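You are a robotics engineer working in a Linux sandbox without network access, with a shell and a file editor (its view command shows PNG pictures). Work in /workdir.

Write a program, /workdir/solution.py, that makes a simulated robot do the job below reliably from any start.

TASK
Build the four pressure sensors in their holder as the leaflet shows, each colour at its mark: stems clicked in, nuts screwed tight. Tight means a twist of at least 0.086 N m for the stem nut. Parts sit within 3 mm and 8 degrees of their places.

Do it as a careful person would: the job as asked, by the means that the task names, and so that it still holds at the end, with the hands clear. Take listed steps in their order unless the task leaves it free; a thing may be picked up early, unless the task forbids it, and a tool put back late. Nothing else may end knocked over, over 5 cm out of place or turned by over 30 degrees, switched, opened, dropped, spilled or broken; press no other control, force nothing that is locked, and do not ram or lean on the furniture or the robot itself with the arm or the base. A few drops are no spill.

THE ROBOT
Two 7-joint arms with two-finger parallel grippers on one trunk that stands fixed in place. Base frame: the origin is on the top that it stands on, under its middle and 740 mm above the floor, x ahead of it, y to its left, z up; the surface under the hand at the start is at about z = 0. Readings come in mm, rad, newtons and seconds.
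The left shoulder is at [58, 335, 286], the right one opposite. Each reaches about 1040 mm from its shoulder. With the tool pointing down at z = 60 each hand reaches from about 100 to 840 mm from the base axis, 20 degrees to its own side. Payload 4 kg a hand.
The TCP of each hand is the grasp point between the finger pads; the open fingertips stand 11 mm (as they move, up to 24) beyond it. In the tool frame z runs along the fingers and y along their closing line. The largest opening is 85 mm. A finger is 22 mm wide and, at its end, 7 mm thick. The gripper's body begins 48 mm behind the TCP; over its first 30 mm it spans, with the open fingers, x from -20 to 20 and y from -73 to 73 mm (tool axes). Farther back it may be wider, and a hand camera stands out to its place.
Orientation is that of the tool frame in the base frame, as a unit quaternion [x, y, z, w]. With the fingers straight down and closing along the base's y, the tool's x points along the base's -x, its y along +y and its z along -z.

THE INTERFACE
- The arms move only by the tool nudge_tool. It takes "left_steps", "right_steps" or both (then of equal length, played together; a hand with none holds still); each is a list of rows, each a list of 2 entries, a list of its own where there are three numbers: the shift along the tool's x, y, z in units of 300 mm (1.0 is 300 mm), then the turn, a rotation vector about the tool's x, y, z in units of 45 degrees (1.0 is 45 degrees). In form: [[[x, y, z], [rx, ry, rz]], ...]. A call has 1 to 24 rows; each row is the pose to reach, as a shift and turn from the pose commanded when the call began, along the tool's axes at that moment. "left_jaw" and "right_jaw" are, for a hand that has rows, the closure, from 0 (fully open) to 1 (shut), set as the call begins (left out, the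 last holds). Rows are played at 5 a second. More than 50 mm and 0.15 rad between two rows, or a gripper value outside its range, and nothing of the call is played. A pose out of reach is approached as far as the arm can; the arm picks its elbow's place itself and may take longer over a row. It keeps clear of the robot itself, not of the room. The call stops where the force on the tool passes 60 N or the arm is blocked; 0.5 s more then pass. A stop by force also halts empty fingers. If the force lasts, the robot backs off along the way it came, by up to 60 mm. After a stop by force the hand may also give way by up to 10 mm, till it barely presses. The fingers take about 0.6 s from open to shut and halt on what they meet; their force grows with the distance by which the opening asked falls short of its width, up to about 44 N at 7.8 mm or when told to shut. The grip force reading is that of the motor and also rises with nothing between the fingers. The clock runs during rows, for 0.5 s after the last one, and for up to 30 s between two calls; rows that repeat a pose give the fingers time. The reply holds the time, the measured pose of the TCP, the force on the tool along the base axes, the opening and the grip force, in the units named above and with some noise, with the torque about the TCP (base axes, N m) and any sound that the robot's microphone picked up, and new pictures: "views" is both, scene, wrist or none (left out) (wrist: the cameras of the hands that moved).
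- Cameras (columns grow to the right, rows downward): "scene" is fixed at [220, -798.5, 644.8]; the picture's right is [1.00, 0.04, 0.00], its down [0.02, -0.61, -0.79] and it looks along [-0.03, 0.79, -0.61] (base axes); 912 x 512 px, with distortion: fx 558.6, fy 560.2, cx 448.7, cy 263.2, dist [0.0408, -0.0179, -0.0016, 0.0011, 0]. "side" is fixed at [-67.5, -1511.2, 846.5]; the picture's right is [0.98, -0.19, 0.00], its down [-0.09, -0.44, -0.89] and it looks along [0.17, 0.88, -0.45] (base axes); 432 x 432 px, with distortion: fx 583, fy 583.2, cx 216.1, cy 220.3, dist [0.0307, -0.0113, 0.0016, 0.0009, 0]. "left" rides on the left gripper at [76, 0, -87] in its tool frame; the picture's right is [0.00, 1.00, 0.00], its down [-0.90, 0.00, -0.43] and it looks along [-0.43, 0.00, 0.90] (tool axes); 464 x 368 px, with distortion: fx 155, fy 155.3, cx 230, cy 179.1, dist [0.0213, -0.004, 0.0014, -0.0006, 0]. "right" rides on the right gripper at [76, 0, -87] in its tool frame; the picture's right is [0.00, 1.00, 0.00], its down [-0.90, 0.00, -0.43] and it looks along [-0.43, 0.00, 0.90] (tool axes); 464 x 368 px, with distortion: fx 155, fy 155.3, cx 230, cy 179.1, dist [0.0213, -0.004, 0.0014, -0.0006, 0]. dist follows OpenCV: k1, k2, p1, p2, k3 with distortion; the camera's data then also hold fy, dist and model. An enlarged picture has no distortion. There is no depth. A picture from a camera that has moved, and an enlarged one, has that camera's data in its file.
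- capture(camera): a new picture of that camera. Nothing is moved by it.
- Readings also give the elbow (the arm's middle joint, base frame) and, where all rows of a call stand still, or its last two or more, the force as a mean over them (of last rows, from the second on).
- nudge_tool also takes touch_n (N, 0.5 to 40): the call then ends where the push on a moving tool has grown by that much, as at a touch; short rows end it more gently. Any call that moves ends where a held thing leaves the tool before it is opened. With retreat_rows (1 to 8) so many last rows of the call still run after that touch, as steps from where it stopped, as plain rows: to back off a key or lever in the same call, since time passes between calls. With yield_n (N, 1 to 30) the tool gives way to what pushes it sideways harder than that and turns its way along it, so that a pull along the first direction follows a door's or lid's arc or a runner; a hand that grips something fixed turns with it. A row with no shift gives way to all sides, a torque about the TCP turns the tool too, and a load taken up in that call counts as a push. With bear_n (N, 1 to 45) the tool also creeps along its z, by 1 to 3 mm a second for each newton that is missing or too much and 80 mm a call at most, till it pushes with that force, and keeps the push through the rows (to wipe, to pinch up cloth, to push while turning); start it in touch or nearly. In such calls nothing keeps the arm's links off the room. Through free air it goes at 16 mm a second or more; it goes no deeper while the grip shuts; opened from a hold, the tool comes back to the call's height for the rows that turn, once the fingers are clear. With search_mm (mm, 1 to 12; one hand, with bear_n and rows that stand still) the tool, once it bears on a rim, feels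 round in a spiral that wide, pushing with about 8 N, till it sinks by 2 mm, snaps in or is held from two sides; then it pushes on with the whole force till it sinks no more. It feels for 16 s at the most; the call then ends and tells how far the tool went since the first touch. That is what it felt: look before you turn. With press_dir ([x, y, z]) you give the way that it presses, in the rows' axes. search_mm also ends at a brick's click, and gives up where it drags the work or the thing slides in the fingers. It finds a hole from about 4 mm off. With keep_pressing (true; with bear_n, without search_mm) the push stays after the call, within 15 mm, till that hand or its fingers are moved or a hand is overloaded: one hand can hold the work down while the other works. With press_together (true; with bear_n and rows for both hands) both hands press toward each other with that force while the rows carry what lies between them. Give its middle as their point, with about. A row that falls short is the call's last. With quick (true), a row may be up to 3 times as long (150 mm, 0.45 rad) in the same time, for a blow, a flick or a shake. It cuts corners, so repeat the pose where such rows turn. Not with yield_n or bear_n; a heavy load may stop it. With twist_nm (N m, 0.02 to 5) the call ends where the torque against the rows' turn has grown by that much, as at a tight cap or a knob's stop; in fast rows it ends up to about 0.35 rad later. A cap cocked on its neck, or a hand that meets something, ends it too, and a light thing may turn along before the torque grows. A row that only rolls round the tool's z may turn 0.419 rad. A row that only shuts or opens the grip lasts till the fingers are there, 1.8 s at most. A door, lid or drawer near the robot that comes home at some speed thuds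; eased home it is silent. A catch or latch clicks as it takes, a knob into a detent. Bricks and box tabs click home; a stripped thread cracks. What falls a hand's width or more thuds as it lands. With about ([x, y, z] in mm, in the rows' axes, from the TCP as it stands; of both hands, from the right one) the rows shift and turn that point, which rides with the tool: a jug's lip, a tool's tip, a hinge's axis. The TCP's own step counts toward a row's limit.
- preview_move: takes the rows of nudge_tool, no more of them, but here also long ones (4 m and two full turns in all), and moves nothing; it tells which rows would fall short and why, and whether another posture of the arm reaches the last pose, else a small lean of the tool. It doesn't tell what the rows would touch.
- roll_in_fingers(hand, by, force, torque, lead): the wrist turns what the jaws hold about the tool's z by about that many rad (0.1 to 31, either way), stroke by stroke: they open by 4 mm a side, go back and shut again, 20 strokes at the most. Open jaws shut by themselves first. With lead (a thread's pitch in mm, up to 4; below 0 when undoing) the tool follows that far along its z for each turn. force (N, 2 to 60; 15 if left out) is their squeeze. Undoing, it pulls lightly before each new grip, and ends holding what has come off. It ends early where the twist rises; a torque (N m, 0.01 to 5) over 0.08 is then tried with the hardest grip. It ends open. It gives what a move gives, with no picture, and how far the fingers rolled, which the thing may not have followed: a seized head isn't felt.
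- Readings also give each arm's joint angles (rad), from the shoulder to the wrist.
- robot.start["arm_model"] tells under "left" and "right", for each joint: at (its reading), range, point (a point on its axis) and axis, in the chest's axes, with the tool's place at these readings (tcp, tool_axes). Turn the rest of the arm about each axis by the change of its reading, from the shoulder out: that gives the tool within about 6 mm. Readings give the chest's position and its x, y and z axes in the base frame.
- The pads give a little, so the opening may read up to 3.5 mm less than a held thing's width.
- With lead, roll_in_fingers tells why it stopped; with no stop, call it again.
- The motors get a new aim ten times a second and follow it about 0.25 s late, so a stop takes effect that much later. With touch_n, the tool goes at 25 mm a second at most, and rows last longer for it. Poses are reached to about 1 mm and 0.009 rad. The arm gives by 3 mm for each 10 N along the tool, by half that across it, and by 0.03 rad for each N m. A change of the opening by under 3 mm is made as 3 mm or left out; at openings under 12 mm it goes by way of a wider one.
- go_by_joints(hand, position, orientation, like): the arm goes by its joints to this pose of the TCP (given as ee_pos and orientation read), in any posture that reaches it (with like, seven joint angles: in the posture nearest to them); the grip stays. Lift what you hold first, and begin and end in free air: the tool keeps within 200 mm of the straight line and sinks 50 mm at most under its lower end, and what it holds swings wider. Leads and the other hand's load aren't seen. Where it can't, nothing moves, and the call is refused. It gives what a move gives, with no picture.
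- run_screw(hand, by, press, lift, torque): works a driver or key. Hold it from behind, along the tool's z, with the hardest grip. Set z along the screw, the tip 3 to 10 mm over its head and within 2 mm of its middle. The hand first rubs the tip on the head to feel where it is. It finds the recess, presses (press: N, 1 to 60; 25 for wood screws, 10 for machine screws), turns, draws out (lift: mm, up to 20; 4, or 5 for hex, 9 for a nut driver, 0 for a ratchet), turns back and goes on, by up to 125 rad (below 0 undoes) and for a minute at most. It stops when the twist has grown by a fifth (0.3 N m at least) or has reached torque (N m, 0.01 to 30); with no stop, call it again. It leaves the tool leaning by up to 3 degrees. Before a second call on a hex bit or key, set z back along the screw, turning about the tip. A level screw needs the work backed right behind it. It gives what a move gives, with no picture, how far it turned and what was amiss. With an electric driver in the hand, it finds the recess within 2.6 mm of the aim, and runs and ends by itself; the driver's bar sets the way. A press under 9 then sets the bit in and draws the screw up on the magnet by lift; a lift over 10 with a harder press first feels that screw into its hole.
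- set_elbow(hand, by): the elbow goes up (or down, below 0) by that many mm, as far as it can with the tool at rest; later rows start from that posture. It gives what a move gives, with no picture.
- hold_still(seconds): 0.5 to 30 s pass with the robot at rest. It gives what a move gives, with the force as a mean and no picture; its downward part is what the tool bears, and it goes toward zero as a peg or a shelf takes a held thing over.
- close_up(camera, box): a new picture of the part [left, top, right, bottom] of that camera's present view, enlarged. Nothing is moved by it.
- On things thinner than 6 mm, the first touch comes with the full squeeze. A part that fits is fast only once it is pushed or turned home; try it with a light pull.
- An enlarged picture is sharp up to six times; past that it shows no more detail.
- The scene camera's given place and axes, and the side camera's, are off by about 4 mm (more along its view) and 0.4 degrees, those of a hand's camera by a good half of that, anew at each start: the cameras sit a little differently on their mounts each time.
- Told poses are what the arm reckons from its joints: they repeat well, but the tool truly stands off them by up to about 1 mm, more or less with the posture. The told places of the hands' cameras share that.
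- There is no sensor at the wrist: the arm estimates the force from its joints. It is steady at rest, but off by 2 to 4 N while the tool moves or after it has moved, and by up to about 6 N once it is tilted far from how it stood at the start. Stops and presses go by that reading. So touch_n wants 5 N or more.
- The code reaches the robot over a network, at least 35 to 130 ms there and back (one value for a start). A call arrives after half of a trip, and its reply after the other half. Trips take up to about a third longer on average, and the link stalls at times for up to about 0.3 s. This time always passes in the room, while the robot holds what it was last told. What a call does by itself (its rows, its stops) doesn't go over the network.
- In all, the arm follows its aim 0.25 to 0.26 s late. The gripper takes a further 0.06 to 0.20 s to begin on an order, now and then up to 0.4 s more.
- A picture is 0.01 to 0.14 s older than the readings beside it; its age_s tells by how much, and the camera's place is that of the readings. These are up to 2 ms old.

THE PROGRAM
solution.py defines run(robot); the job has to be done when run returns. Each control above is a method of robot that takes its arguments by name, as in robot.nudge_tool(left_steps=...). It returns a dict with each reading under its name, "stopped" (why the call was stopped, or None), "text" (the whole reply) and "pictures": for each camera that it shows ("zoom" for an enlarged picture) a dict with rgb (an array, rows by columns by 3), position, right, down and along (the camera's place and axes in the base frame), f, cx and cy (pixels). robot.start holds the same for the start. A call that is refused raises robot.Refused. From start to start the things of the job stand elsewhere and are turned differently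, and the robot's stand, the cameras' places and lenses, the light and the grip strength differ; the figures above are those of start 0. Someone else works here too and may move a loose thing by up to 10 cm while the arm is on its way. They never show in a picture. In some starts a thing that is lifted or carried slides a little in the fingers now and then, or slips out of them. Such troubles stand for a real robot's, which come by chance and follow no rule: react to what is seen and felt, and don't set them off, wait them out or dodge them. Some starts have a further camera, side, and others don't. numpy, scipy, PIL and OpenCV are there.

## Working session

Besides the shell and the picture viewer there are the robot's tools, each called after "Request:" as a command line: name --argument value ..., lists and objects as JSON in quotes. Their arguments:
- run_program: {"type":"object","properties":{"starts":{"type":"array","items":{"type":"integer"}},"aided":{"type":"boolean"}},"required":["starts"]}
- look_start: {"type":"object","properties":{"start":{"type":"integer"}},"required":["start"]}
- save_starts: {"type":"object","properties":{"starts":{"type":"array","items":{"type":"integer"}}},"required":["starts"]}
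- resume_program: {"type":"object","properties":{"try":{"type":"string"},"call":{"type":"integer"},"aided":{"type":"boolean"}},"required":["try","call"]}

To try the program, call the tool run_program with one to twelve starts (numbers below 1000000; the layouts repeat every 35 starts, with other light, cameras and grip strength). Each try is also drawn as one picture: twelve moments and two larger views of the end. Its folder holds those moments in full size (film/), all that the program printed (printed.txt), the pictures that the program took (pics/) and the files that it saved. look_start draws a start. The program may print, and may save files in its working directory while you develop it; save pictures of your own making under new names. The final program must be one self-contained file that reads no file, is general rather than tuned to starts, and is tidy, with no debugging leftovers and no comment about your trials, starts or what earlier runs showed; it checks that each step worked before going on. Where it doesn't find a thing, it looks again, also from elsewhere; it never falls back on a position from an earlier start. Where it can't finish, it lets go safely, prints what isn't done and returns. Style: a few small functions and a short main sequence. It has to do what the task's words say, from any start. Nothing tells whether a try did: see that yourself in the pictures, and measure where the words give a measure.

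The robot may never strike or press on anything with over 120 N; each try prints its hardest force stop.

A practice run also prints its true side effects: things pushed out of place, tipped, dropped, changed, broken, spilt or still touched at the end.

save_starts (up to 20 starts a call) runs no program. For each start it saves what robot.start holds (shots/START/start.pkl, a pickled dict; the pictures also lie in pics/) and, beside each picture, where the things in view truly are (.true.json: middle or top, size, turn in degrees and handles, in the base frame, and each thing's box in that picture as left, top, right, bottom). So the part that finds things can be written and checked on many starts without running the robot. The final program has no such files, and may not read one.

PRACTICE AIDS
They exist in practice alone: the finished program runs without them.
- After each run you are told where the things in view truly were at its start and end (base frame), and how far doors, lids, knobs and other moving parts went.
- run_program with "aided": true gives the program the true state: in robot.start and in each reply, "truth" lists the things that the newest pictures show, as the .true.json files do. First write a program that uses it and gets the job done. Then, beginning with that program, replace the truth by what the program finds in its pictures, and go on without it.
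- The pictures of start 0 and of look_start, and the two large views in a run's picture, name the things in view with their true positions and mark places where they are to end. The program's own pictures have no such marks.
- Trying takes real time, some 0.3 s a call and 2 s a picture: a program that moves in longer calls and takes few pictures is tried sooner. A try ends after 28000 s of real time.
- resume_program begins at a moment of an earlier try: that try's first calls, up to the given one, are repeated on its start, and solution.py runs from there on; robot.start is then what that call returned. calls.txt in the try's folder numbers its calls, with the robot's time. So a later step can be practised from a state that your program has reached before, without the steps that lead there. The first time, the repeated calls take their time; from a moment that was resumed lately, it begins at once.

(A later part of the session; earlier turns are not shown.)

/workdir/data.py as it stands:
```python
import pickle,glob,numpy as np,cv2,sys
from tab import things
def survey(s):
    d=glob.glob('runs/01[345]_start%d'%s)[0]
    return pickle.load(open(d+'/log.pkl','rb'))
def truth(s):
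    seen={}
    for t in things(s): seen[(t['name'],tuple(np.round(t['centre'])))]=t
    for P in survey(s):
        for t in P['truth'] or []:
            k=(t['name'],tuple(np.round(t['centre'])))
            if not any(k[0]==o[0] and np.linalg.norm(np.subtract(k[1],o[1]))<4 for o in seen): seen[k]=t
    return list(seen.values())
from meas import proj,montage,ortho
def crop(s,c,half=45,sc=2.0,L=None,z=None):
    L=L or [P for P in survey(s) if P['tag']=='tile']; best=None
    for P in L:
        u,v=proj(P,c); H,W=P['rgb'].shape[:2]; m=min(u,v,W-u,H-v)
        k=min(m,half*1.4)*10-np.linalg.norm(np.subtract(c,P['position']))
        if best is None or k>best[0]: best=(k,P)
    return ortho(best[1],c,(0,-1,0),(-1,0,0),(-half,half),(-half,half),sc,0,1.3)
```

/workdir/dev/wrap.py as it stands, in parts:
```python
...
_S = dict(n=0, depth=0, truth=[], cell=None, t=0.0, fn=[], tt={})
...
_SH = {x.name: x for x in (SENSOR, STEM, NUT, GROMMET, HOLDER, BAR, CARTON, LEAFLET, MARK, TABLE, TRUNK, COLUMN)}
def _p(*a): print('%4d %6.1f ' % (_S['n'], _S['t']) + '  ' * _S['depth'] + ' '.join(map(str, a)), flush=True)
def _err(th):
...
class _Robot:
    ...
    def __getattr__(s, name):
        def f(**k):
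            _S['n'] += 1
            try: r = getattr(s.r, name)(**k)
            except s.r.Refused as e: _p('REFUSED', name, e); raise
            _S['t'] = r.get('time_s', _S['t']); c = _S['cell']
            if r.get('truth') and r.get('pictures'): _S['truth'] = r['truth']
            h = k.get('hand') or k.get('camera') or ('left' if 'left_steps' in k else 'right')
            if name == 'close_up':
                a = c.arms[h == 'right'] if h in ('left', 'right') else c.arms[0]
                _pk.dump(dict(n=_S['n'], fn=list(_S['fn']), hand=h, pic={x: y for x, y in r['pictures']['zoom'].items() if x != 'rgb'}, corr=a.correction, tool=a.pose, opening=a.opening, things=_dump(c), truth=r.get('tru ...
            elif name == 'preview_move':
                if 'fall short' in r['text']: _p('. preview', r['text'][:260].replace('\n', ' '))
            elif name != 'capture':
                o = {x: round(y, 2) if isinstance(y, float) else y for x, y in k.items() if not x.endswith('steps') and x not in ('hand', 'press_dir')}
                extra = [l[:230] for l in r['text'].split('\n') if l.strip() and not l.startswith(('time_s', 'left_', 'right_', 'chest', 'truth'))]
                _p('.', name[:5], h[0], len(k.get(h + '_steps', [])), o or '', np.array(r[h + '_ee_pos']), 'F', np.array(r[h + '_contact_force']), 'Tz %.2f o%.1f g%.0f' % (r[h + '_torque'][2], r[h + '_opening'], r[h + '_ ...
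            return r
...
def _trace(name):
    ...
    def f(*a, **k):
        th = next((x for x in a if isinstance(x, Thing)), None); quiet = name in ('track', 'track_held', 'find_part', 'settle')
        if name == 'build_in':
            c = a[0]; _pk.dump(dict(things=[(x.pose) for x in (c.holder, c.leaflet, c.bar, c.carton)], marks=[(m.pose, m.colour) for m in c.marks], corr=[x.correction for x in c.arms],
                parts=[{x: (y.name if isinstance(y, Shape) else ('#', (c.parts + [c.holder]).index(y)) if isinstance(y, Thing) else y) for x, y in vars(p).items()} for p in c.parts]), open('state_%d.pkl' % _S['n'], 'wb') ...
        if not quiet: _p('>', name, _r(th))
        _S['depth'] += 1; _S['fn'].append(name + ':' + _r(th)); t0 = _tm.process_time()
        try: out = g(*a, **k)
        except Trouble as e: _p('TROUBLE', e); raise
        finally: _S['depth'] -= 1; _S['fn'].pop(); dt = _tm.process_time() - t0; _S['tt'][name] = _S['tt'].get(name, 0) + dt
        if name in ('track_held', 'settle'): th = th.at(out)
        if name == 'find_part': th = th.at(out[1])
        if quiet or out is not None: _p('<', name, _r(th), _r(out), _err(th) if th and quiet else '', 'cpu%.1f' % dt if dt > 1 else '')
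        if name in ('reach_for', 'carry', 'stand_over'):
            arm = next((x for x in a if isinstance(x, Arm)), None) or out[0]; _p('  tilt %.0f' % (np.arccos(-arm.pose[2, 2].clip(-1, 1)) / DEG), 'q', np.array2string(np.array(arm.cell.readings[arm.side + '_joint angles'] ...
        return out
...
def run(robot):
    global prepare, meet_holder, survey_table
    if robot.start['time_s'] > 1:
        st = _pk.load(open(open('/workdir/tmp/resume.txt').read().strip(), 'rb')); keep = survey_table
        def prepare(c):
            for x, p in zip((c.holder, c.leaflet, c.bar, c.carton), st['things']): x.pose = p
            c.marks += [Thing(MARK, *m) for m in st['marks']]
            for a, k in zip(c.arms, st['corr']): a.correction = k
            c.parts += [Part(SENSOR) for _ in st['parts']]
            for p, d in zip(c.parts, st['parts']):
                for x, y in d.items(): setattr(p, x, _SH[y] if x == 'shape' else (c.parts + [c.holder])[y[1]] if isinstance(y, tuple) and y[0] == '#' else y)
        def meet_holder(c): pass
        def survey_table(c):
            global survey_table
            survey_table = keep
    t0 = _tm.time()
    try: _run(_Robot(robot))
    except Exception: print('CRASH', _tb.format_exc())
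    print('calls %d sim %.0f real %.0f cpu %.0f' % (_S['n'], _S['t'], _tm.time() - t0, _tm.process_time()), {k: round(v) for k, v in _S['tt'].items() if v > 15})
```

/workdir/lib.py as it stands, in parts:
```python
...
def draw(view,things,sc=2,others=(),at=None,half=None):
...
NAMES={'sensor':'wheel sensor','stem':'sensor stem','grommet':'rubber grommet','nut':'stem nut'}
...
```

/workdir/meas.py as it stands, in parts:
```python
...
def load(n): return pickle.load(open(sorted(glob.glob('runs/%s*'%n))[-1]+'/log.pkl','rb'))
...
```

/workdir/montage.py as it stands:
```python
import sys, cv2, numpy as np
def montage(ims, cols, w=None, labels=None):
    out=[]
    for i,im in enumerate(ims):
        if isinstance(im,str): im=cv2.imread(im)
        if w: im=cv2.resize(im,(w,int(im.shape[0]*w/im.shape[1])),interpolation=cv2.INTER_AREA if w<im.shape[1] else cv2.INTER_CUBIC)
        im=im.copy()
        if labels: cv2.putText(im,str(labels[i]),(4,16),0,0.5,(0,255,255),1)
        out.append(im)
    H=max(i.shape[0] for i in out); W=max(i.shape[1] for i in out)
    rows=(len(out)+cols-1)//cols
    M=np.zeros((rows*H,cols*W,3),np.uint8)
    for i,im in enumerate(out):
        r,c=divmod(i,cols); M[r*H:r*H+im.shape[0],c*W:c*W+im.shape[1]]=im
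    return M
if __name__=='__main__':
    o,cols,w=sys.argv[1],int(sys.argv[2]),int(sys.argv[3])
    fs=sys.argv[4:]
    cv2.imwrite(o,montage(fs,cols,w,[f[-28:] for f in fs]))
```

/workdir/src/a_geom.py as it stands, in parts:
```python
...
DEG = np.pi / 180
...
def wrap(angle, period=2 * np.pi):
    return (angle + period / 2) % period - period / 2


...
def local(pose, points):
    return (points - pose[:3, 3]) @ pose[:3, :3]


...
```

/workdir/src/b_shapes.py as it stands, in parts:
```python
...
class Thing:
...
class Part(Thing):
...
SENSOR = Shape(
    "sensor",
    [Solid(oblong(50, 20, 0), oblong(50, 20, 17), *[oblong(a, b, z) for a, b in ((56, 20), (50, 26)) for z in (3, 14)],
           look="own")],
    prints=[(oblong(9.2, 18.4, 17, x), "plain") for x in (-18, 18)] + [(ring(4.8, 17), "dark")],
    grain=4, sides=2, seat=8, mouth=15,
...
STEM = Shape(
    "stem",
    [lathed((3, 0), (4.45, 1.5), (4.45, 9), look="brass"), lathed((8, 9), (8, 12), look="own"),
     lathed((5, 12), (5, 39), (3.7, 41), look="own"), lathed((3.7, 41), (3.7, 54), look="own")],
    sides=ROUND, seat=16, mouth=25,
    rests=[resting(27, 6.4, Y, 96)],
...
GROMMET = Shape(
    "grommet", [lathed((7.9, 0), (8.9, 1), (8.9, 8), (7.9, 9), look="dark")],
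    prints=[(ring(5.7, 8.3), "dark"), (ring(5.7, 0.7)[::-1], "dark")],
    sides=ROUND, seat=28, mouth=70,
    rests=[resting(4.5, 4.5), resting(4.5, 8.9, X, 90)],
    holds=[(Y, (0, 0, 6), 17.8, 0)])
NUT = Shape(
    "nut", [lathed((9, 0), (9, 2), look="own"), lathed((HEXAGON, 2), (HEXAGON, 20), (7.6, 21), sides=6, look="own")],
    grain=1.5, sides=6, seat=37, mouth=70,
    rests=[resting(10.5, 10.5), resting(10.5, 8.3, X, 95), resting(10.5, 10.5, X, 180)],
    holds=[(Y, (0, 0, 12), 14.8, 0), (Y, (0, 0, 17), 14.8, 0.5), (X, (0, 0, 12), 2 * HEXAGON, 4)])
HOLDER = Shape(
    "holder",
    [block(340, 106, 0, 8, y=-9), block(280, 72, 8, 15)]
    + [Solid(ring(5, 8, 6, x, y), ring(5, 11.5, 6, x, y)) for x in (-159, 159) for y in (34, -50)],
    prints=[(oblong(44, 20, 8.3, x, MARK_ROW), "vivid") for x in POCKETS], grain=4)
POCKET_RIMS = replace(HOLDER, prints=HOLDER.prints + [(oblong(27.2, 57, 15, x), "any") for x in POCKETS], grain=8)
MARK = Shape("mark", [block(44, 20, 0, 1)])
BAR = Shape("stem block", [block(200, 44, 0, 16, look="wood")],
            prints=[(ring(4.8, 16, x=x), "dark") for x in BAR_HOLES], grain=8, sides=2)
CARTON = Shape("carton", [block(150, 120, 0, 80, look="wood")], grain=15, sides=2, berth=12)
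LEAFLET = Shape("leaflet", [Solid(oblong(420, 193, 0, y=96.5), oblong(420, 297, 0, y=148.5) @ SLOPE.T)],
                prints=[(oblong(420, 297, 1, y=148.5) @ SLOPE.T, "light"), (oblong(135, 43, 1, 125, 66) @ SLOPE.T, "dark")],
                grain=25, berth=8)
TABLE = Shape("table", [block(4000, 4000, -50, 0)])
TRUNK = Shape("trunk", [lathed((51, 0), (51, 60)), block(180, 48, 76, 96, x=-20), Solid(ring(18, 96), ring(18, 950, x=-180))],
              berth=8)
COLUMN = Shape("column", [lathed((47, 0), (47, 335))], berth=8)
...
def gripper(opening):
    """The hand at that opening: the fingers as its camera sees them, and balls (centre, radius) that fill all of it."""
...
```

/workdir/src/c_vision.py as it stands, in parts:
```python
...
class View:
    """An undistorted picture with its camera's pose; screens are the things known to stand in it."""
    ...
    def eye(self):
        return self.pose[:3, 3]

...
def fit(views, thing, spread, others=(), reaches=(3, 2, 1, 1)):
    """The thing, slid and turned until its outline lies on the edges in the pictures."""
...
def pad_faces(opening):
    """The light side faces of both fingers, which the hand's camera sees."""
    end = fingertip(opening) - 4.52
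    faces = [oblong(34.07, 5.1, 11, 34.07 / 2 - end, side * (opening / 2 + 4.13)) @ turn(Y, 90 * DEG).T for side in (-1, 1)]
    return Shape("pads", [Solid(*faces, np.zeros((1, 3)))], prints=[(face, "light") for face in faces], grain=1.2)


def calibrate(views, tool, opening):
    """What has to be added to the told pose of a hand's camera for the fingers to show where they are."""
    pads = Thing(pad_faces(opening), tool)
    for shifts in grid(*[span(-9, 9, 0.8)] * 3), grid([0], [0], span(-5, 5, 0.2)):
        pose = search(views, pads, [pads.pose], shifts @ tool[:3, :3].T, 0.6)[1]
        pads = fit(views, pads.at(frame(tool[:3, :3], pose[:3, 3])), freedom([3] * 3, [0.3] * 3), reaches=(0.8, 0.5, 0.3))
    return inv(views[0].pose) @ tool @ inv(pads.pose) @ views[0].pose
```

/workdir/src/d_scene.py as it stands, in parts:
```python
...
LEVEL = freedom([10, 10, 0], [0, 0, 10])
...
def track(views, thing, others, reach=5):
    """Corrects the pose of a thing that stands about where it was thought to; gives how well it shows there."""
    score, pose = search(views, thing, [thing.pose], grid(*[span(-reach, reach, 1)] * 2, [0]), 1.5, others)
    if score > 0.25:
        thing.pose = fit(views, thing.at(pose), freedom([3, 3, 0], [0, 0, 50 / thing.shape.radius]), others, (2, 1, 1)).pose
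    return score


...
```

```bash
cd /workdir; python3 - <<'E'
p='dev/wrap.py'; s=open(p).read()
s=s.replace("""' '.join(map(str, a)), flush=True)""","""' '.join(map(str, a)), flush=True, file=_S['f'])""")
s=s.replace("""    global prepare, meet_holder, survey_table
""","""    global prepare, meet_holder, survey_table
    _S['f'] = open('log.txt', 'w')
""")
s=s.replace("""('time_s', 'left_', 'right_', 'chest', 'truth')""","""('time_s', 'left_', 'right_', 'chest', 'truth', 'left joints', 'right joints', 'stops so far')""")
s=s.replace("""        except Trouble as e: _p('TROUBLE', e); raise
""","""        except Trouble as e:
            if not hasattr(e, 'seen'): _p('TROUBLE', e); e.seen = 1; _S['troubles'] = _S.get('troubles', 0) + 1
            if _S['troubles'] > globals().get('_MAXT', 12) and name == 'build_in': raise SystemError('dev stop')
            raise
""")
s=s.replace("print('CRASH', _tb.format_exc())","_p('CRASH', _tb.format_exc()); print('CRASH', _tb.format_exc()[-200:])")
open(p,'w').write(s)
E
cl(){ sed -e "s/\(left\|right\) joints allow.*\]//" $1; }; cl runs/016_start26/printed.txt | head -150 | cut -c1-190
```

```text
   2    0.0 > prepare 
   3    2.0   . nudge l 6  [446.5 105.1 349.8] F [-0.5  0.9 -1.4] Tz -0.03 o85.3 g0 
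   6    4.8   . nudge r 8  [ 467.3 -277.2  350. ] F [-2.3  1.6 -0.4] Tz -0.08 o85.3 g0 
   8    4.8 > meet_holder 
   9    4.8   . preview right hand would fall short: row 23, 24 (row 23: joint 6, 7 at its end (1 is at the shoulder); short by 2.0 mm and 2.094 rad; another posture of the arm reaches the l
  10    4.8   . preview right hand would fall short: row 23, 24 (row 23: joint 6, 7 at its end (1 is at the shoulder); short by 3.0 mm and 2.112 rad; another posture of the arm reaches the l
  12    8.9   . nudge l 14  [270.1 -79.8 349.7] F [ 0.8  1.8 -1.2] Tz -0.23 o85.3 g0 
  17    8.9 > survey 
  18    8.9   . preview right hand would fall short: row 23, 24 (row 23: joint 6, 7 at its end (1 is at the shoulder); short by 2.0 mm and 2.094 rad; another posture of the arm reaches the l
  19    8.9   . preview right hand would fall short: row 23, 24 (row 23: joint 6, 7 at its end (1 is at the shoulder); short by 3.0 mm and 2.112 rad; another posture of the arm reaches the l
  21   14.0   . nudge l 15  [195.9 228.5 350. ] F [ 0.2  1.1 -1.6] Tz -0.11 o85.3 g0 
  27   14.0   . preview right hand would fall short: row 23, 24 (row 23: joint 6, 7 at its end (1 is at the shoulder); short by 2.0 mm and 2.094 rad; another posture of the arm reaches the l
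  28   14.0   . preview right hand would fall short: row 23, 24 (row 23: joint 6, 7 at its end (1 is at the shoulder); short by 3.0 mm and 2.112 rad; another posture of the arm reaches the l
  30   17.6   . nudge l 11  [319.9 202.7 350.6] F [-1.   1.8 -1.3] Tz -0.20 o85.3 g0 
  37   23.5   . nudge l 24  [330.5 323.7 419.8] F [-0.3 -1.1 -0.8] Tz -0.15 o85.3 g0 
  38   25.5   . nudge l 7  [330.9 334.1 425.8] F [ 0.4  0.5 -0.5] Tz -0.01 o85.3 g0 
  40   29.0   . nudge r 14  [284.5 -88.6 350.5] F [-3.2  1.9 -2.4] Tz -0.15 o85.3 g0 
  47   32.4   . nudge r 11  [413.5 -88.3 349.2] F [-2.6 -0.2  0.4] Tz -0.03 o85.3 g0 
  54   36.9   . nudge r 16  [ 197.5 -397.7  350.5] F [-3.   1.8 -1.4] Tz -0.04 o85.3 g0 
  61   40.3   . nudge r 11  [ 327.8 -352.2  350. ] F [-3.   0.5 -0.7] Tz -0.09 o85.3 g0 
  66   40.3   < find_part red sensor 0.91,[284.1  86.4   0. ] [284.1  86.4   8.5] ax[1.   0.02 0.  ] ERR[ 0.1 -2.6 -0.5] 
  66   40.3   < find_part yellow sensor 0.83,[251.1 163.2  -0. ] [251.1 163.2   8.5] ax[1.   0.04 0.  ] ERR[-1.9  0.2 -0.5] 
  66   40.3   < find_part green sensor 0.86,[393.7 173.    0. ] [393.7 173.    8.5] ax[0.4  0.92 0.  ] ERR[-2.3  1.  -0.5] 
  66   40.3   < find_part blue sensor 0.73,[379.2 316.2   0. ] [379.2 316.2   8.5] ax[0.68 0.74 0.  ] ERR[-0.8  2.2 -0.5] 
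  66   40.3   < find_part red sensor's stem 0.89,[ 370.4 -395.3    7. ] [ 370.4 -395.3   34. ] ax[0. 0. 1.] ERR[ 0.4 -0.3  0. ] 
  66   40.3   < find_part yellow sensor's stem 0.92,[ 345.1 -497.8    9.2] [ 335.3 -522.9    6.4] ax[-0.36 -0.93 -0.1 ] ERR[1.3 2.1 0.4] 
  66   40.3   < find_part green sensor's stem 0.69,[ 339.8 -271.9    9.2] [ 336.2 -298.5    6.4] ax[-0.14 -0.99 -0.1 ] ERR[ 2.2 -2.5  0.4] 
  66   40.3   < find_part blue sensor's stem 0.88,[ 371.3 -346.4    7. ] [ 371.3 -346.4   34. ] ax[0. 0. 1.] ERR[ 1.3 -1.4  0. ] 
  66   40.3   < find_part red sensor's nut 0.92,[  94.2 -244.7    0. ] [  94.2 -244.7   10.5] ax[0. 0. 1.] ERR[ 2.2  3.3 -0.5] 
  66   40.3   < find_part yellow sensor's nut 0.90,[ 177.7 -358.2    0. ] [ 177.7 -358.2   10.5] ax[0. 0. 1.] ERR[ 1.7 -1.2 -0.5] 
  66   40.3   < find_part green sensor's nut 0.85,[ 266.4 -448.4    0. ] [ 266.4 -448.4   10.5] ax[0. 0. 1.] ERR[ 2.4  0.6 -0.5] 
  66   40.3   < find_part blue sensor's nut 0.93,[ 156.5 -153.2    0. ] [ 156.5 -153.2   10.5] ax[0. 0. 1.] ERR[ 1.5  1.8 -0.5] 
  66   40.3   < find_part red sensor's grommet 0.91,[296.7 325.    0. ] [296.7 325.    4.5] ax[0. 0. 1.] ERR[-2.3  3.  -0.5] 
  66   40.3   < find_part yellow sensor's grommet 0.89,[287.  -44.8   0. ] [287.  -44.8   4.5] ax[0. 0. 1.] ERR[ 3.  -0.8 -0.5] 
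  66   40.3   < find_part green sensor's grommet 0.87,[ 463.9 -360.7    0. ] [ 463.9 -360.7    4.5] ax[0. 0. 1.] ERR[-1.1 -0.7 -0.5] 
  66   40.3   < find_part blue sensor's grommet 0.85,[224.5 -69.8   0. ] [224.5 -69.8   4.5] ax[0. 0. 1.] ERR[ 0.5  0.2 -0.5] 
  66   40.3 > build_in red sensor
  66   40.3   > inspect red sensor
  68   57.4     . nudge r 17  [306.8 -26.2 120.9] F [-1.7  0.3 -1.9] Tz 0.01 o85.3 g0 
  70   59.5     . nudge r 7  [370.6  11.  119.7] F [-3.   0.7 -2.6] Tz -0.23 o85.3 g0 
  71   59.5     < track holder 0.18 [369.6 -78.6   7.5] ax[-0. -1.  0.] 
  71   59.5     < find_part red sensor 0.78,[284.5  88.6   0. ] [284.5  88.6   8.5] ax[1.   0.02 0.  ] ERR[ 0.5 -0.4 -0.5] 
  71   59.5     < settle red sensor [283.6  90.5  -7.5] [283.5  90.6   1. ] ax[1.   0.01 0.01] ERR[-0.5  1.6 -8. ] 
  71   59.5   < inspect red sensor True  
  71   59.5   > pick red sensor
  71   59.5     > reach_for red sensor
  73   64.5       . nudge r 16  [283.5  91.4  64.7] F [-2.5 -1.6  1.2] Tz 0.08 o85.3 g0 
  74   66.3       . nudge r 3 {'right_jaw': 0.58} [283.5  91.4  64.7] F [-2.5 -1.7  1.3] Tz 0.08 o35.6 g0 
  74   66.3     < reach_for red sensor right,[-0.   0.  33.4],26  
  74   66.3       tilt 1 q [ 0.7   0.8  -0.63  1.7   0.61  0.85  1.55]
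  75   66.3     < track red sensor 0.95 [283.9  88.9   1. ] ax[1.   0.02 0.01] ERR[-0.1 -0.1 -8. ] 
  76   67.9     . nudge r 4  [283.6  90.   63.3] F [-1.9  1.6 -1.6] Tz -0.20 o35.6 g0 
  77   69.3     . nudge r 4  [283.7  89.9  64.5] F [-2.9  1.3 -1.8] Tz -0.08 o35.6 g0 
  78   70.7     . nudge r 4  [283.7  89.9  63.4] F [-2.8  0.6 -2.2] Tz -0.08 o35.6 g0 
  79   75.5     . nudge r 21 {'touch_n': 6} [283.6  88.7  26.6] F [-3.4  2.9 -1.2] Tz 0.18 o35.6 g0 
  80   76.8     . nudge r 3 {'right_jaw': 1.0} [283.5  88.7  26.7] F [-3.3  2.9 -0.1] Tz 0.18 o25.9 g35 
  80   76.8   < pick red sensor right  
  80   76.8   > carry 
  82   79.8     . nudge r 11  [378.9  26.3  68.9] F [-2.9  2.6 -2.6] Tz 0.09 o25.9 g35 
  82   79.8   < carry  [379.1  26.4   8. ],True  
  82   79.8     tilt 0 q [ 0.43  0.81 -0.66  1.7   0.62  0.86  1.78]
  82   79.8   > insert 
  83   79.8     < track holder 0.64 [369.2 -78.4   7.5] ax[-0. -1.  0.] 
  83   79.8     < track_held red sensor [378.5  26.4  35.1] [378.7  26.4  43.6] ax[ 1.   -0.01 -0.02] ERR[-1.3 -0.6 -7.4] 
  84   81.6     . nudge r 5  [378.2  27.   53.7] F [-3.6  0.5 -1.5] Tz 0.10 o25.9 g35 
  85   83.0     . nudge r 4  [378.1  27.1  53.7] F [-0.8  2.  -1.4] Tz 0.06 o25.9 g34 
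  86   84.4     . nudge r 4  [378.3  25.5  53.4] F [-3.4  0.1 -1.9] Tz 0.05 o25.9 g35 
  87   86.8     . nudge r 9 {'touch_n': 6} [378.   26.2  40.5] F [-2.5 -1.4  1.4] Tz -0.07 o25.9 g35 
  88   88.6     . nudge r 3 {'right_jaw': 0.57} [377.8  26.1  40.4] F [-2.7  1.3 -2.3] Tz -0.10 o37.1 g0 
  88   88.6   > press red sensor
  88   88.6     > stand_over red sensor
  90   91.1       . nudge r 9  [378.4  27.2 107.6] F [-1.1  2.6 -1.3] Tz -0.17 o37.1 g0 
  91   92.7       . nudge r 3 {'right_jaw': 1.0} [378.4  27.2 107.6] F [-1.2  2.4 -1.4] Tz -0.16 o0.0 g27 
  92   92.7       < track red sensor 0.80 [374.8  25.4  16.5] ax[ 1.   -0.01  0.  ] ERR[-5.2  0.4 -0.5] 
  93   94.8       . nudge r 7  [374.1  25.2  61.3] F [-1.7 -0.1 -1. ] Tz 0.13 o0.0 g27 
  94   96.2       . nudge r 4  [375.7  25.6  61.2] F [-0.4  1.7 -2. ] Tz 0.04 o0.0 g27 
  95   97.6       . nudge r 4  [374.7  25.4  60.6] F [-0.5  1.5 -0.8] Tz 0.05 o0.0 g27 
  95   97.6     < stand_over red sensor right,[374.8  25.4  49. ]  
  95   97.6       tilt 0 q [ 0.45  0.81 -0.65  1.72  0.63  0.84  1.75]
  96  100.1     . nudge r 10 {'touch_n': 6} [374.9  25.6  48.4] F [-2.2  1.7 -3.5] Tz 0.13 o0.0 g27  | stopped in row 9 (right hand): the force on the tool changed by as much as was asked; t
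  97  101.7     . nudge r 5  [374.8  25.   73.2] F [-1.3  2.  -1.6] Tz -0.14 o0.0 g27 
  97  101.7 > build_in yellow sensor
  97  101.7   > inspect yellow sensor
  99  104.4     . nudge r 10  [314.5 107.5 120.3] F [-3.7 -0.5 -0.5] Tz -0.19 o0.0 g27 
 101  106.5     . nudge r 7  [334.9 179.7 119.7] F [-1.1  1.2 -0.2] Tz 0.03 o0.0 g28 
 102  106.5     < find_part yellow sensor 0.60,[253.8 163.8   0. ] [253.8 163.8   8.5] ax[1.   0.01 0.  ] ERR[ 0.8  0.8 -0.5] 
 102  106.5     < settle yellow sensor [253.5 163.   -7.9] [253.5 162.9   0.6] ax[1.   0.04 0.  ] ERR[ 0.5 -0.1 -8.4] 
 102  106.5   < inspect yellow sensor True  
 102  106.5   > pick yellow sensor
 102  106.5     > reach_for yellow sensor
 104  109.9       . nudge r 10  [252.7 162.6  63.3] F [ 0.1  2.8 -0.5] Tz 0.13 o0.0 g27 
 105  111.5       . nudge r 3 {'right_jaw': 0.58} [252.7 162.6  63.3] F [ 0.1  2.7 -0.4] Tz 0.13 o36.0 g0 
 105  111.5     < reach_for yellow sensor right,[-0.   0.  33.4],26  
 105  111.5       tilt 1 q [ 0.83  0.89 -0.65  1.52  0.61  0.93  1.51]
 106  111.5     < track yellow sensor 0.82 [253.2 162.9   0.6] ax[1.   0.04 0.  ] ERR[ 0.2 -0.1 -8.4] 
 107  113.0     . nudge r 4  [253.2 162.3  64.4] F [-2.7  0.6 -2. ] Tz 0.09 o36.0 g0 
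 108  114.4     . nudge r 4  [253.  162.5  63.1] F [-3.6 -0.4 -0.5] Tz -0.15 o36.0 g0 
 109  115.8     . nudge r 4  [253.9 161.7  63.2] F [-2.9  0.9 -1.7] Tz -0.10 o36.0 g0 
 110  120.6     . nudge r 21 {'touch_n': 6} [252.7 162.7  25.9] F [-2.5  3.4 -1.6] Tz 0.01 o36.0 g0 
 111  122.0     . nudge r 3 {'right_jaw': 1.0} [252.7 162.8  26. ] F [-2.8  3.3 -1.1] Tz 0.00 o25.9 g35 
 111  122.0   < pick yellow sensor right  
 111  122.0   > carry 
 113  125.5     . nudge r 14  [379.1 -42.7  69.1] F [-2.2 -0.1 -2.2] Tz -0.06 o25.9 g35 
 113  125.5   < carry  [378.3 -43.4   8. ],True  
 113  125.5     tilt 0 q [ 0.28  0.73 -0.68  1.87  0.65  0.78  1.83]
 113  125.5   > insert 
 114  125.5     < track holder 0.72 [368.4 -81.4   7.5] ax[-0. -1.  0.] 
 114  125.5     < track_held yellow sensor [378.9 -42.7  35.4] [379.  -42.7  43.9] ax[ 1.    0.   -0.01] ERR[-1.  -0.7 -7.1] 
 115  127.3     . nudge r 5  [377.4 -46.4  53.6] F [-3.5  1.6 -2.9] Tz -0.07 o25.9 g35 
 116  129.9     . nudge r 9 {'touch_n': 6} [378.1 -46.5  39.7] F [-0.1  2.8  0.6] Tz 0.07 o25.9 g35  | stopped in row 9 (right hand): the force on the tool changed by as much as was asked; t
 117  131.3     . nudge r 3 {'right_jaw': 0.57} [378.1 -46.5  39.6] F [-0.9  2.7  0. ] Tz 0.08 o37.1 g0 
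 117  131.3   > press yellow sensor
 117  131.3     > stand_over yellow sensor
 119  133.8       . nudge r 9  [376.9 -46.5 109.1] F [-2.1  1.8 -2.6] Tz -0.06 o37.1 g0 
 120  135.4       . nudge r 3 {'right_jaw': 1.0} [376.9 -46.5 109.1] F [-2.2  1.8 -2.5] Tz -0.06 o0.0 g27 
 121  135.4       < track yellow sensor 0.66 [375.6 -44.4  16.5] ax[ 1. -0.  0.] ERR[-4.4 -0.4 -0.5] 
 122  137.6       . nudge r 7  [375.6 -44.2  61.7] F [-1.6  2.3 -2. ] Tz 0.16 o0.0 g28 
 123  138.9       . nudge r 4  [375.7 -44.5  60.2] F [-0.3  2.1 -2. ] Tz 0.13 o0.0 g27 
 124  140.3       . nudge r 4  [375.7 -44.5  61.2] F [-3.2  3.1 -2.3] Tz -0.06 o0.0 g27 
 124  140.3     < stand_over yellow sensor right,[375.6 -44.4  49. ]  
 124  140.3       tilt 0 q [ 0.29  0.74 -0.67  1.89  0.67  0.74  1.8 ]
 125  143.0     . nudge r 11 {'touch_n': 6} [375.4 -43.5  48.6] F [-3.2  0.5 -2.8] Tz 0.07 o0.0 g28  | stopped in row 11 (right hand): the force on the tool changed by as much as was asked; 
 126  144.4     . nudge r 4  [375.4 -44.1  73.7] F [-2.7  1.6 -0.8] Tz -0.12 o0.0 g27 
 126  144.4 > build_in green sensor
 126  144.4   > inspect green sensor
 128  148.7     . nudge r 18  [385.   58.4 120.2] F [-0.8  1.7 -1.8] Tz -0.06 o0.0 g28 
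 130  150.8     . nudge r 7  [458.6  78.2 119.3] F [-1.5 -0.1 -1.3] Tz 0.07 o0.0 g27 
 131  150.8     < find_part green sensor 0.71,[396.7 171.2   0. ] [396.7 171.2   8.5] ax[0.4  0.92 0.  ] ERR[ 0.7 -0.8 -0.5] 
 131  150.8     < settle green sensor [395.5 173.3  -7.7] [395.5 173.4   0.8] ax[ 0.39  0.92 -0.01] ERR[-0.5  1.4 -8.2] 
 131  150.8   < inspect green sensor True  
 131  150.8   > pick green sensor
 131  150.8     > reach_for green sensor
 133  154.5       . nudge r 13  [395.3 173.2  64.2] F [-1.9  1.2 -0.3] Tz 0.13 o0.0 g27 
 134  156.1       . nudge r 3 {'right_jaw': 0.58} [395.3 173.2  64.2] F [-2.1  1.2 -0.3] Tz 0.13 o36.0 g0 
 134  156.1     < reach_for green sensor right,[ 0.  -0.  33.4],26  
 134  156.1       tilt 1 q [ 0.91  0.95 -0.16  1.17  0.15  1.05  0.09]
 135  156.1     < track green sensor 0.97 [395.8 171.5   0.8] ax[ 0.39  0.92 -0.01] ERR[-0.2 -0.5 -8.2] 
 136  157.6     . nudge r 4  [396.2 172.6  64.4] F [-2.2  1.5 -1.2] Tz 0.03 o36.0 g0 
 137  159.0     . nudge r 4  [395.5 171.8  63.5] F [-4.1  0.9 -1. ] Tz 0.17 o36.0 g0 
 138  163.8     . nudge r 21 {'touch_n': 6} [395.6 171.8  24.8] F [-3.4  1.3 -1.6] Tz -0.03 o36.0 g0 
 139  165.2     . nudge r 3 {'right_jaw': 1.0} [395.7 171.9  26.1] F [-2.3  0.4 -0.5] Tz -0.11 o25.9 g35 
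 139  165.2   < pick green sensor right  
 139  165.2   > carry 
 141  169.3     . nudge r 17  [ 377.9 -117.    67.9] F [-1.5  2.3 -0.8] Tz 0.04 o25.9 g35 
 141  169.3   < carry  [ 377.4 -116.4    8. ],True  
 141  169.3     tilt 0 q [ 0.67  0.54  0.11  2.05 -0.1   0.55 -0.49]
 141  169.3   > insert 
 142  169.3     < track holder 0.05 [368.4 -81.4   7.5] ax[-0. -1.  0.] 
 142  169.3     TROUBLE its seat is not to be seen
 142  169.3   > carry 
```

```bash
cd /workdir; cat > rl.py <<'E'
from lib import *
import glob,os,json
SH={x.name:x for x in (SENSOR,STEM,NUT,GROMMET,HOLDER,BAR,CARTON,LEAFLET,MARK,TABLE,TRUNK,COLUMN)}
def recs(run):
    f=open('runs/%s/log.pkl'%run,'rb'); out={}
    while True:
        try: r=pickle.load(f)
        except EOFError: break
        r['run']=run; out[r['n']]=r
    fs=sorted(glob.glob('runs/%s/pics/*_zoom.png'%run),key=lambda p:int(os.path.basename(p).split('_')[0]))
    for r,p in zip(out.values(),fs): r['file']=p
    return out
def view(r,corr=None):
    rgb=cv2.imdecode(r['png'],1) if 'png' in r else cv2.imread(r['file'])[...,::-1]
    return View(dict(r['pic'],rgb=rgb),r['corr'] if corr is None else corr,[Thing(gripper(round(r['opening']))[0],r['tool'])])
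def things(r): return [Part(SH[s],p,c,n) for s,p,c,n in r['things']]
def named(r,name): return next(t for t in things(r) if (t.name or t.shape.name)==name)
def err(r,t):
    c=[x for x in r['truth'] or [] if x['name']==NAMES.get(t.shape.name)]
    return min((t.middle-x['centre'] for x in c),key=norm) if c else np.full(3,np.nan)
E
cat > tmp/a.py <<'E'
from rl import *
R=recs('016_start26'); print(len(R),len(glob.glob('runs/016_start26/pics/*_zoom.png')))
ims=[]
for n in (69,71,100,102,129,131):
    r=R[n]; v=view(r); nm=r['fn'][-1].split(':')[1]; t=named(r,nm); track([v],t,[]); t=fit([v],t,LEVEL)
    print(n,r['file'],err(r,t),local(r['tool'],np.array(r['pic']['position'])),r['pic']['f'],r['pic']['cx'],r['pic']['cy'],r['pic'].get('age_s'), r['corr'][:3,3],Rot.from_matrix(r['corr'][:3,:3]).as_rotvec()/DEG)
    ims.append(draw(v,[t,named(r,'holder')],1))
cv2.imwrite('tmp/m1.png',montage(ims,2))
E
PYTHONPATH=. python3 tmp/a.py
```

```text
Traceback (most recent call last):
  File "/workdir/tmp/a.py", line 1, in <module>
    from rl import *
  File "/workdir/rl.py", line 1, in <module>
    from lib import *
  File "/workdir/lib.py", line 2, in <module>
    for _f in sorted(_g.glob('/workdir/src/*.py')): exec(compile(open(_f).read(),_f,'exec'))
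                                                    ~~~~^^^^^^^^^^^^^^^^^^^^^^^^^^^^^^^^^^^^
  File "/workdir/src/a_geom.py", line 6, in <module>
    import cv2
ModuleNotFoundError: No module named 'cv2'
```

View /workdir/tmp/m1.png

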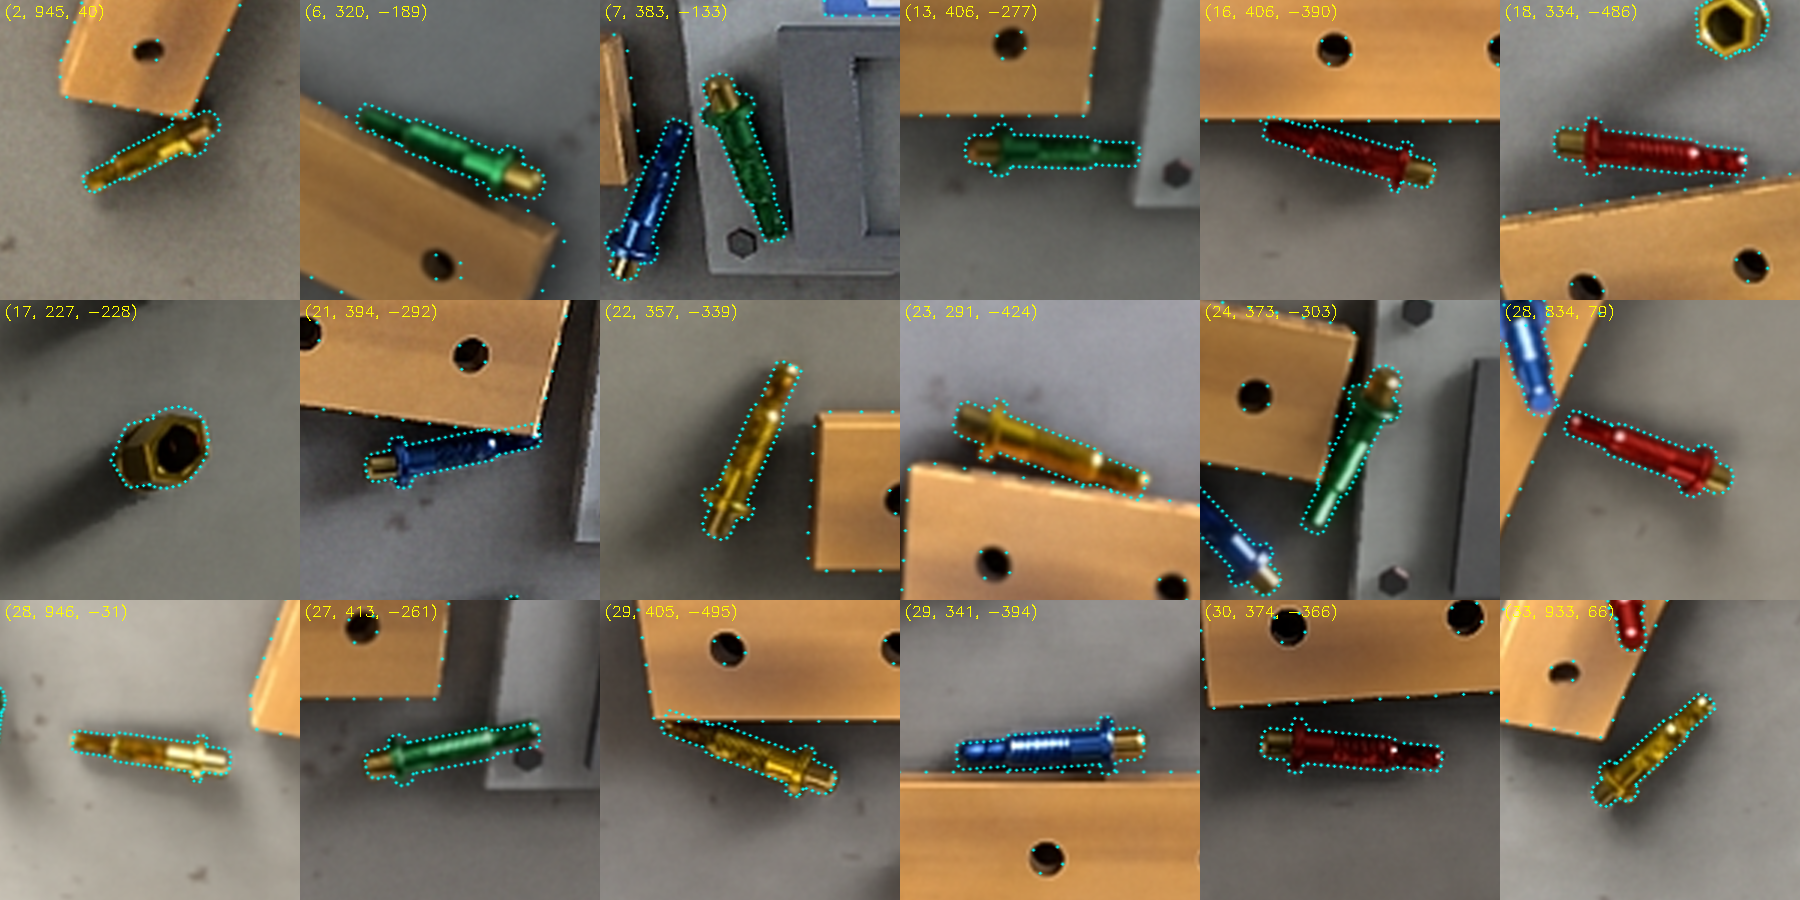

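```bash
cd /workdir; python3 - < tmp/a.py
```

```text
1041 1041
69 runs/016_start26/pics/076_zoom.png [-0.65 -0.71 -0.5 ] [ 74.52  -0.41 -87.74] 509.0 144.2 461.4 0.043 [ 0.55 -5.89  7.61] [-0.  0. -0.]
71 runs/016_start26/pics/079_zoom.png [ 1.07  0.58 -0.5 ] [ 74.12  -0.3  -87.85] 503.1 327.8 456.5 0.046 [ 0.55 -5.89  7.61] [-0.  0. -0.]
100 runs/016_start26/pics/115_zoom.png [ 0.32 -1.1  -0.5 ] [ 74.3   -0.3  -87.89] 452.6 142.6 433.5 0.054 [ 0.55 -5.89  7.61] [-0.  0. -0.]
102 runs/016_start26/pics/118_zoom.png [-0.36  1.4  -0.5 ] [ 74.75  -0.35 -87.62] 444.9 326.3 434.7 0.026 [ 0.55 -5.89  7.61] [-0.  0. -0.]
129 runs/016_start26/pics/150_zoom.png [-1.43 -0.16 -0.5 ] [ 74.43  -0.39 -87.7 ] 505.6 139.8 456.3 0.05 [ 0.55 -5.89  7.61] [-0.  0. -0.]
131 runs/016_start26/pics/153_zoom.png [ 1.18 -0.05 -0.5 ] [ 74.27  -0.09 -87.76] 503.1 330.9 456.5 0.053 [ 0.55 -5.89  7.61] [-0.  0. -0.]
```

```bash
cd /workdir; cat > tmp/a.py <<'E'
from rl import *
C=pickle.load(open('tmp/padcorr.pkl','rb')); ims=[]
for s in (26,1,5,10):
    R=recs('016_start%d'%s); L=list(R.values())[:4]
    for k in (0,1):
        V=[view(r,np.eye(4)) for r in L[2*k:2*k+2]]; r=L[2*k+1]
        c=calibrate(V,r['tool'],r['opening'])
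        for v in V: v.screens=[]
        c2=calibrate(V,r['tool'],r['opening'])
        print(s,k,c[:3,3],c2[:3,3],C[2*s+k][:3,3],Rot.from_matrix(C[2*s+k][:3,:3]).as_rotvec()/DEG)
        if s==26: ims+=[draw(view(r,c2),[Thing(pad_faces(r['opening']),r['tool'])],1) for r in L[2*k:2*k+2]]
cv2.imwrite('tmp/m1.png',montage(ims,4))
E
python3 - < tmp/a.py
```

```text
26 0 [-1.93  0.2  -4.95] [-1.78 -0.96 -3.06] [-1.64 -1.21 -2.96] [ 0.03 -0.05 -0.  ]
26 1 [ 0.55 -5.89  7.61] [ 0.49 -1.64 -0.11] [ 0.24 -1.35 -0.07] [ 0.13  0.04 -0.17]
1 0 [-0.58  0.04 -1.29] [-0.52  0.33 -2.89] [-0.39  0.18 -2.33] [-0.02 -0.08 -0.18]
1 1 [ 1.18 -6.54  3.72] [ 1.38 -0.67 -6.44] [ 1.36 -0.45 -6.12] [ 0.13 -0.13 -0.16]
5 0 [-1.71  1.97  2.56] [-1.65  1.86  2.58] [-1.92  2.16  2.35] [-0.1   0.03  0.26]
5 1 [-1.27 -0.99  7.76] [-1.24  0.87  4.  ] [-1.15  0.66  4.42] [0.28 0.11 0.1 ]
10 0 [ 1.02 -5.27  8.61] [ 1.13 -2.04  1.2 ] [ 0.9  -1.56  1.31] [-0.14  0.1   0.12]
10 1 [-1.16 -6.78  9.68] [-1.24 -0.32 -2.01] [-1.19 -0.18 -1.79] [ 0.22 -0.06 -0.01]
```

```bash
cd /workdir; cl(){ sed -e "s/\(left\|right\) joints allow[^]]*\]//" $1; }; cl runs/016_start5/printed.txt | grep -n "hardest\|stops so far" | awk -F'|' '!s[$2]++' | cut -c1-330; cat runs/016_start*/printed.txt | sed -e "s/\(left\|right\) joints allow[^]]*\]//" | tr '|' '\n' | grep -v "^ *[0-9]" | sed 's/[0-9.-]\+/N/g' | cut -c1-200| sort | uniq -c | sort -rn | grep -v "sensor" | head -30; grep -h preview runs/016_start*/printed.txt | grep -v "joint 6, 7" | cut -c1-220 | head
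```

```text
2559:1718 2530.6       . nudge l 17  [276.6 135.5 135.5] F [0.8 3.  6.1] Tz -0.10 o13.7 g0  | stops so far: 1, the hardest at 96 N | stopped in row 13 (left hand): the force on the tool passed its limit at 96 N (the readings are from after the stop) (hand on the other arm); the commanded pose is now the measured one
2569:1723 2535.3     . nudge l 17  [283.1  93.3 117.6] F [ 6.6 17.1  8.3] Tz -0.31 o13.7 g6  | stops so far: 1, the hardest at 96 N
2570:1725 2536.7     . nudge l 7  [287.4  84.3 118.3] F [ 8.1 22.8  4.1] Tz -0.46 o16.0 g11 left hand out of reach, approached as far as the arm can: row 1 (row 1: the arm would meet the other arm; short by 13.0 mm and 0.017 rad) |  | stops so far: 1, the hardest at 96 N
2640:1769 2554.6     . nudge l 17  [273.2 154.1 149.9] F [ 0.8 -0.8 -0.8] Tz -0.12 o11.2 g0  | stops so far: 2, the hardest at 96 N | stopped in row 5 (right hand): the force on the tool passed its limit at 60 N (the readings are from after the stop); the commanded pose is now the measured one
2664:1789 2559.3     . nudge l 15  [326.4 334.5 425.3] F [-0.3 -1.3 -0.5] Tz -0.04 o11.2 g0  | stops so far: 2, the hardest at 96 N
2896:1976 2844.6     . roll_ l 0 {'by': 6.28, 'lead': 1.0, 'torque': 0.14} [257.1 124.4  60.1] F [ 0.  -1.4  0.3] Tz 0.10 o22.9 g0 stops so far: 2, the hardest at 96 N | fingers rolled: 6.283 | strokes: 4
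2990:2055 3318.6     . roll_ r 0 {'by': 6.28, 'lead': 1.0, 'torque': 0.14} [261.5 214.9  52.9] F [-1.5  0.4 -0.3] Tz -0.10 o0.0 g33 stops so far: 2, the hardest at 96 N | fingers rolled: 5.76 | strokes: 3 | stopped: the grip shut on nothing
    625  stops so far: N
    363  stops so far: N, the hardest at N N
     65  stopped in row N (left hand): the force on the tool changed by as much as was asked; the commanded pose now lies on the row's line, as far along as the tool got
     30  stopped in row N (right hand): the force on the tool changed by as much as was asked; the commanded pose now lies on the row's line, as far along as the tool got
     11  fingers rolled: N 
     10  strokes: N
      6  stops so far: N, the hardest at N N 
      3  stops so far: N 
      3   File "solutionNpy", line N, in f
      3     try: out = g(*a, **k)
      3                ~^^^^^^^^^
      2 calls N sim N real N cpu N {'find_part': N, 'survey': N, 'inspect': N, 'reach_for': N, 'pick': N, 'build_in': N}
      2  the right wrist leant on something, up to N N 
      2   File "solutionNpy", line N, in run
      1 stopped: the left arm fell short (stopped in row N (left hand): the arm was blocked (hand on the other arm); the commanded pose is now the measured one)
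      1 calls N sim N real N cpu N {}
      1 calls N sim N real N cpu N {'find_part': N, 'survey': N, 'build_in': N}
      1 ValueError: matmul: Input operand N does not have enough dimensions (has N, gufunc core with signature (n?,k),(k,m?)N>(n?,m?) requires N)
      1 CRASH Traceback (most recent call last):
      1  strokes: N 
      1  stopped: the grip shut on nothing
      1  stopped in row N (right hand): the force on the tool passed its limit at N N (the readings are from after the stop); the commanded pose is now the measured one
      1  stopped in row N (left hand): the force on the tool passed its limit at N N (the readings are from after the stop) (hand on the other arm); the commanded pose is now the measured one
      1  stopped in row N (left hand): the arm was blocked (hand on the other arm); the commanded pose is now the measured one
      1  stopped in row N (left hand): the arm was blocked (hand on something outside); the commanded pose is now the measured one
      1  heard: snap
      1   File "solutionNpy", line N, in reach_for
      1   File "solutionNpy", line N, in pick
      1   File "solutionNpy", line N, in goal
      1   File "solutionNpy", line N, in fetch
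  47   33.3   . preview left hand would fall short: row 12, 13, 14 (row 12: the arm would meet the other arm; short by 23.0 mm and 0.035 rad; no clear posture reaches the last pose from here; it does with the tool turned
  48   33.3   . preview left hand would fall short: row 12, 13, 14, 15, 16 (row 12: the arm would meet the other arm; short by 12.0 mm and 0.017 rad; no clear posture reaches the last pose from here; it does with the too
 120   92.7     . preview left hand would fall short: row 10, 11, 12, 13, 14 (row 10: the arm would meet the other arm; short by 28.0 mm and 0.0 rad; no clear posture reaches the last pose from here; it does with the too
 121   92.7     . preview left hand would fall short: row 10, 11, 12, 13, 14, 15, 16 (row 10: the arm would meet the other arm; short by 12.0 mm and 0.0 rad; no clear posture reaches the last pose from here; it does with
 476  423.7     . preview left hand would fall short: row 3, 4, 5, 6, 7, 8 (row 3: joint 1 at its end (1 is at the shoulder); short by 31.0 mm and 0.07 rad; another posture of the arm reaches the last pose)
 477  423.7     . preview left hand would fall short: row 4, 5, 6, 7, 8, 9, 10 (row 4: joint 1 at its end (1 is at the shoulder); short by 34.0 mm and 0.087 rad; another posture of the arm reaches the last pose)
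 478  423.7     . preview left hand would fall short: row 3, 4, 5, 6, 7, 8, 9, 10, 11 (row 3: joint 1 at its end (1 is at the shoulder); short by 19.0 mm and 0.105 rad; another posture of the arm reaches the last pose)
 479  423.7     . preview left hand would fall short: row 4, 5, 6, 7, 8, 9, 10, 11, 12, 13 (row 4: joint 1 at its end (1 is at the shoulder); short by 22.0 mm and 0.122 rad; another posture of the arm reaches the last po
 668  597.8     . preview right hand would fall short: row 3, 4, 5, 6, 7, 8 (row 3: joint 1 at its end (1 is at the shoulder); short by 39.0 mm and 0.0 rad; another posture of the arm reaches the last pose)
 669  597.8     . preview right hand would fall short: row 4, 5, 6, 7, 8, 9, 10 (row 4: joint 1 at its end (1 is at the shoulder); short by 31.0 mm and 0.0 rad; another posture of the arm reaches the last pose)
```

```bash
cd /workdir; cat > tmp/a.py <<'E'
from rl import *
C=pickle.load(open('tmp/padcorr.pkl','rb')); ims=[]; lab=[]
for s in (26,5,10):
    R=recs('016_start%d'%s); seen=set()
    for n,r in R.items():
        if r['fn'][-1].startswith('insert') and r['held'] not in seen:
            seen.add(r['held']); v=view(r,C[2*s+(r['hand']=='right')]); ims.append(draw(v,[named(r,r['held']),named(r,'holder').__class__(POCKET_RIMS,named(r,'holder').pose)],1)); lab.append((s,n,r['held']))
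print(len(ims)); cv2.imwrite('tmp/m1.png',montage(ims[:16],4,labels=lab))
E
python3 - < tmp/a.py
```

```text
28
```

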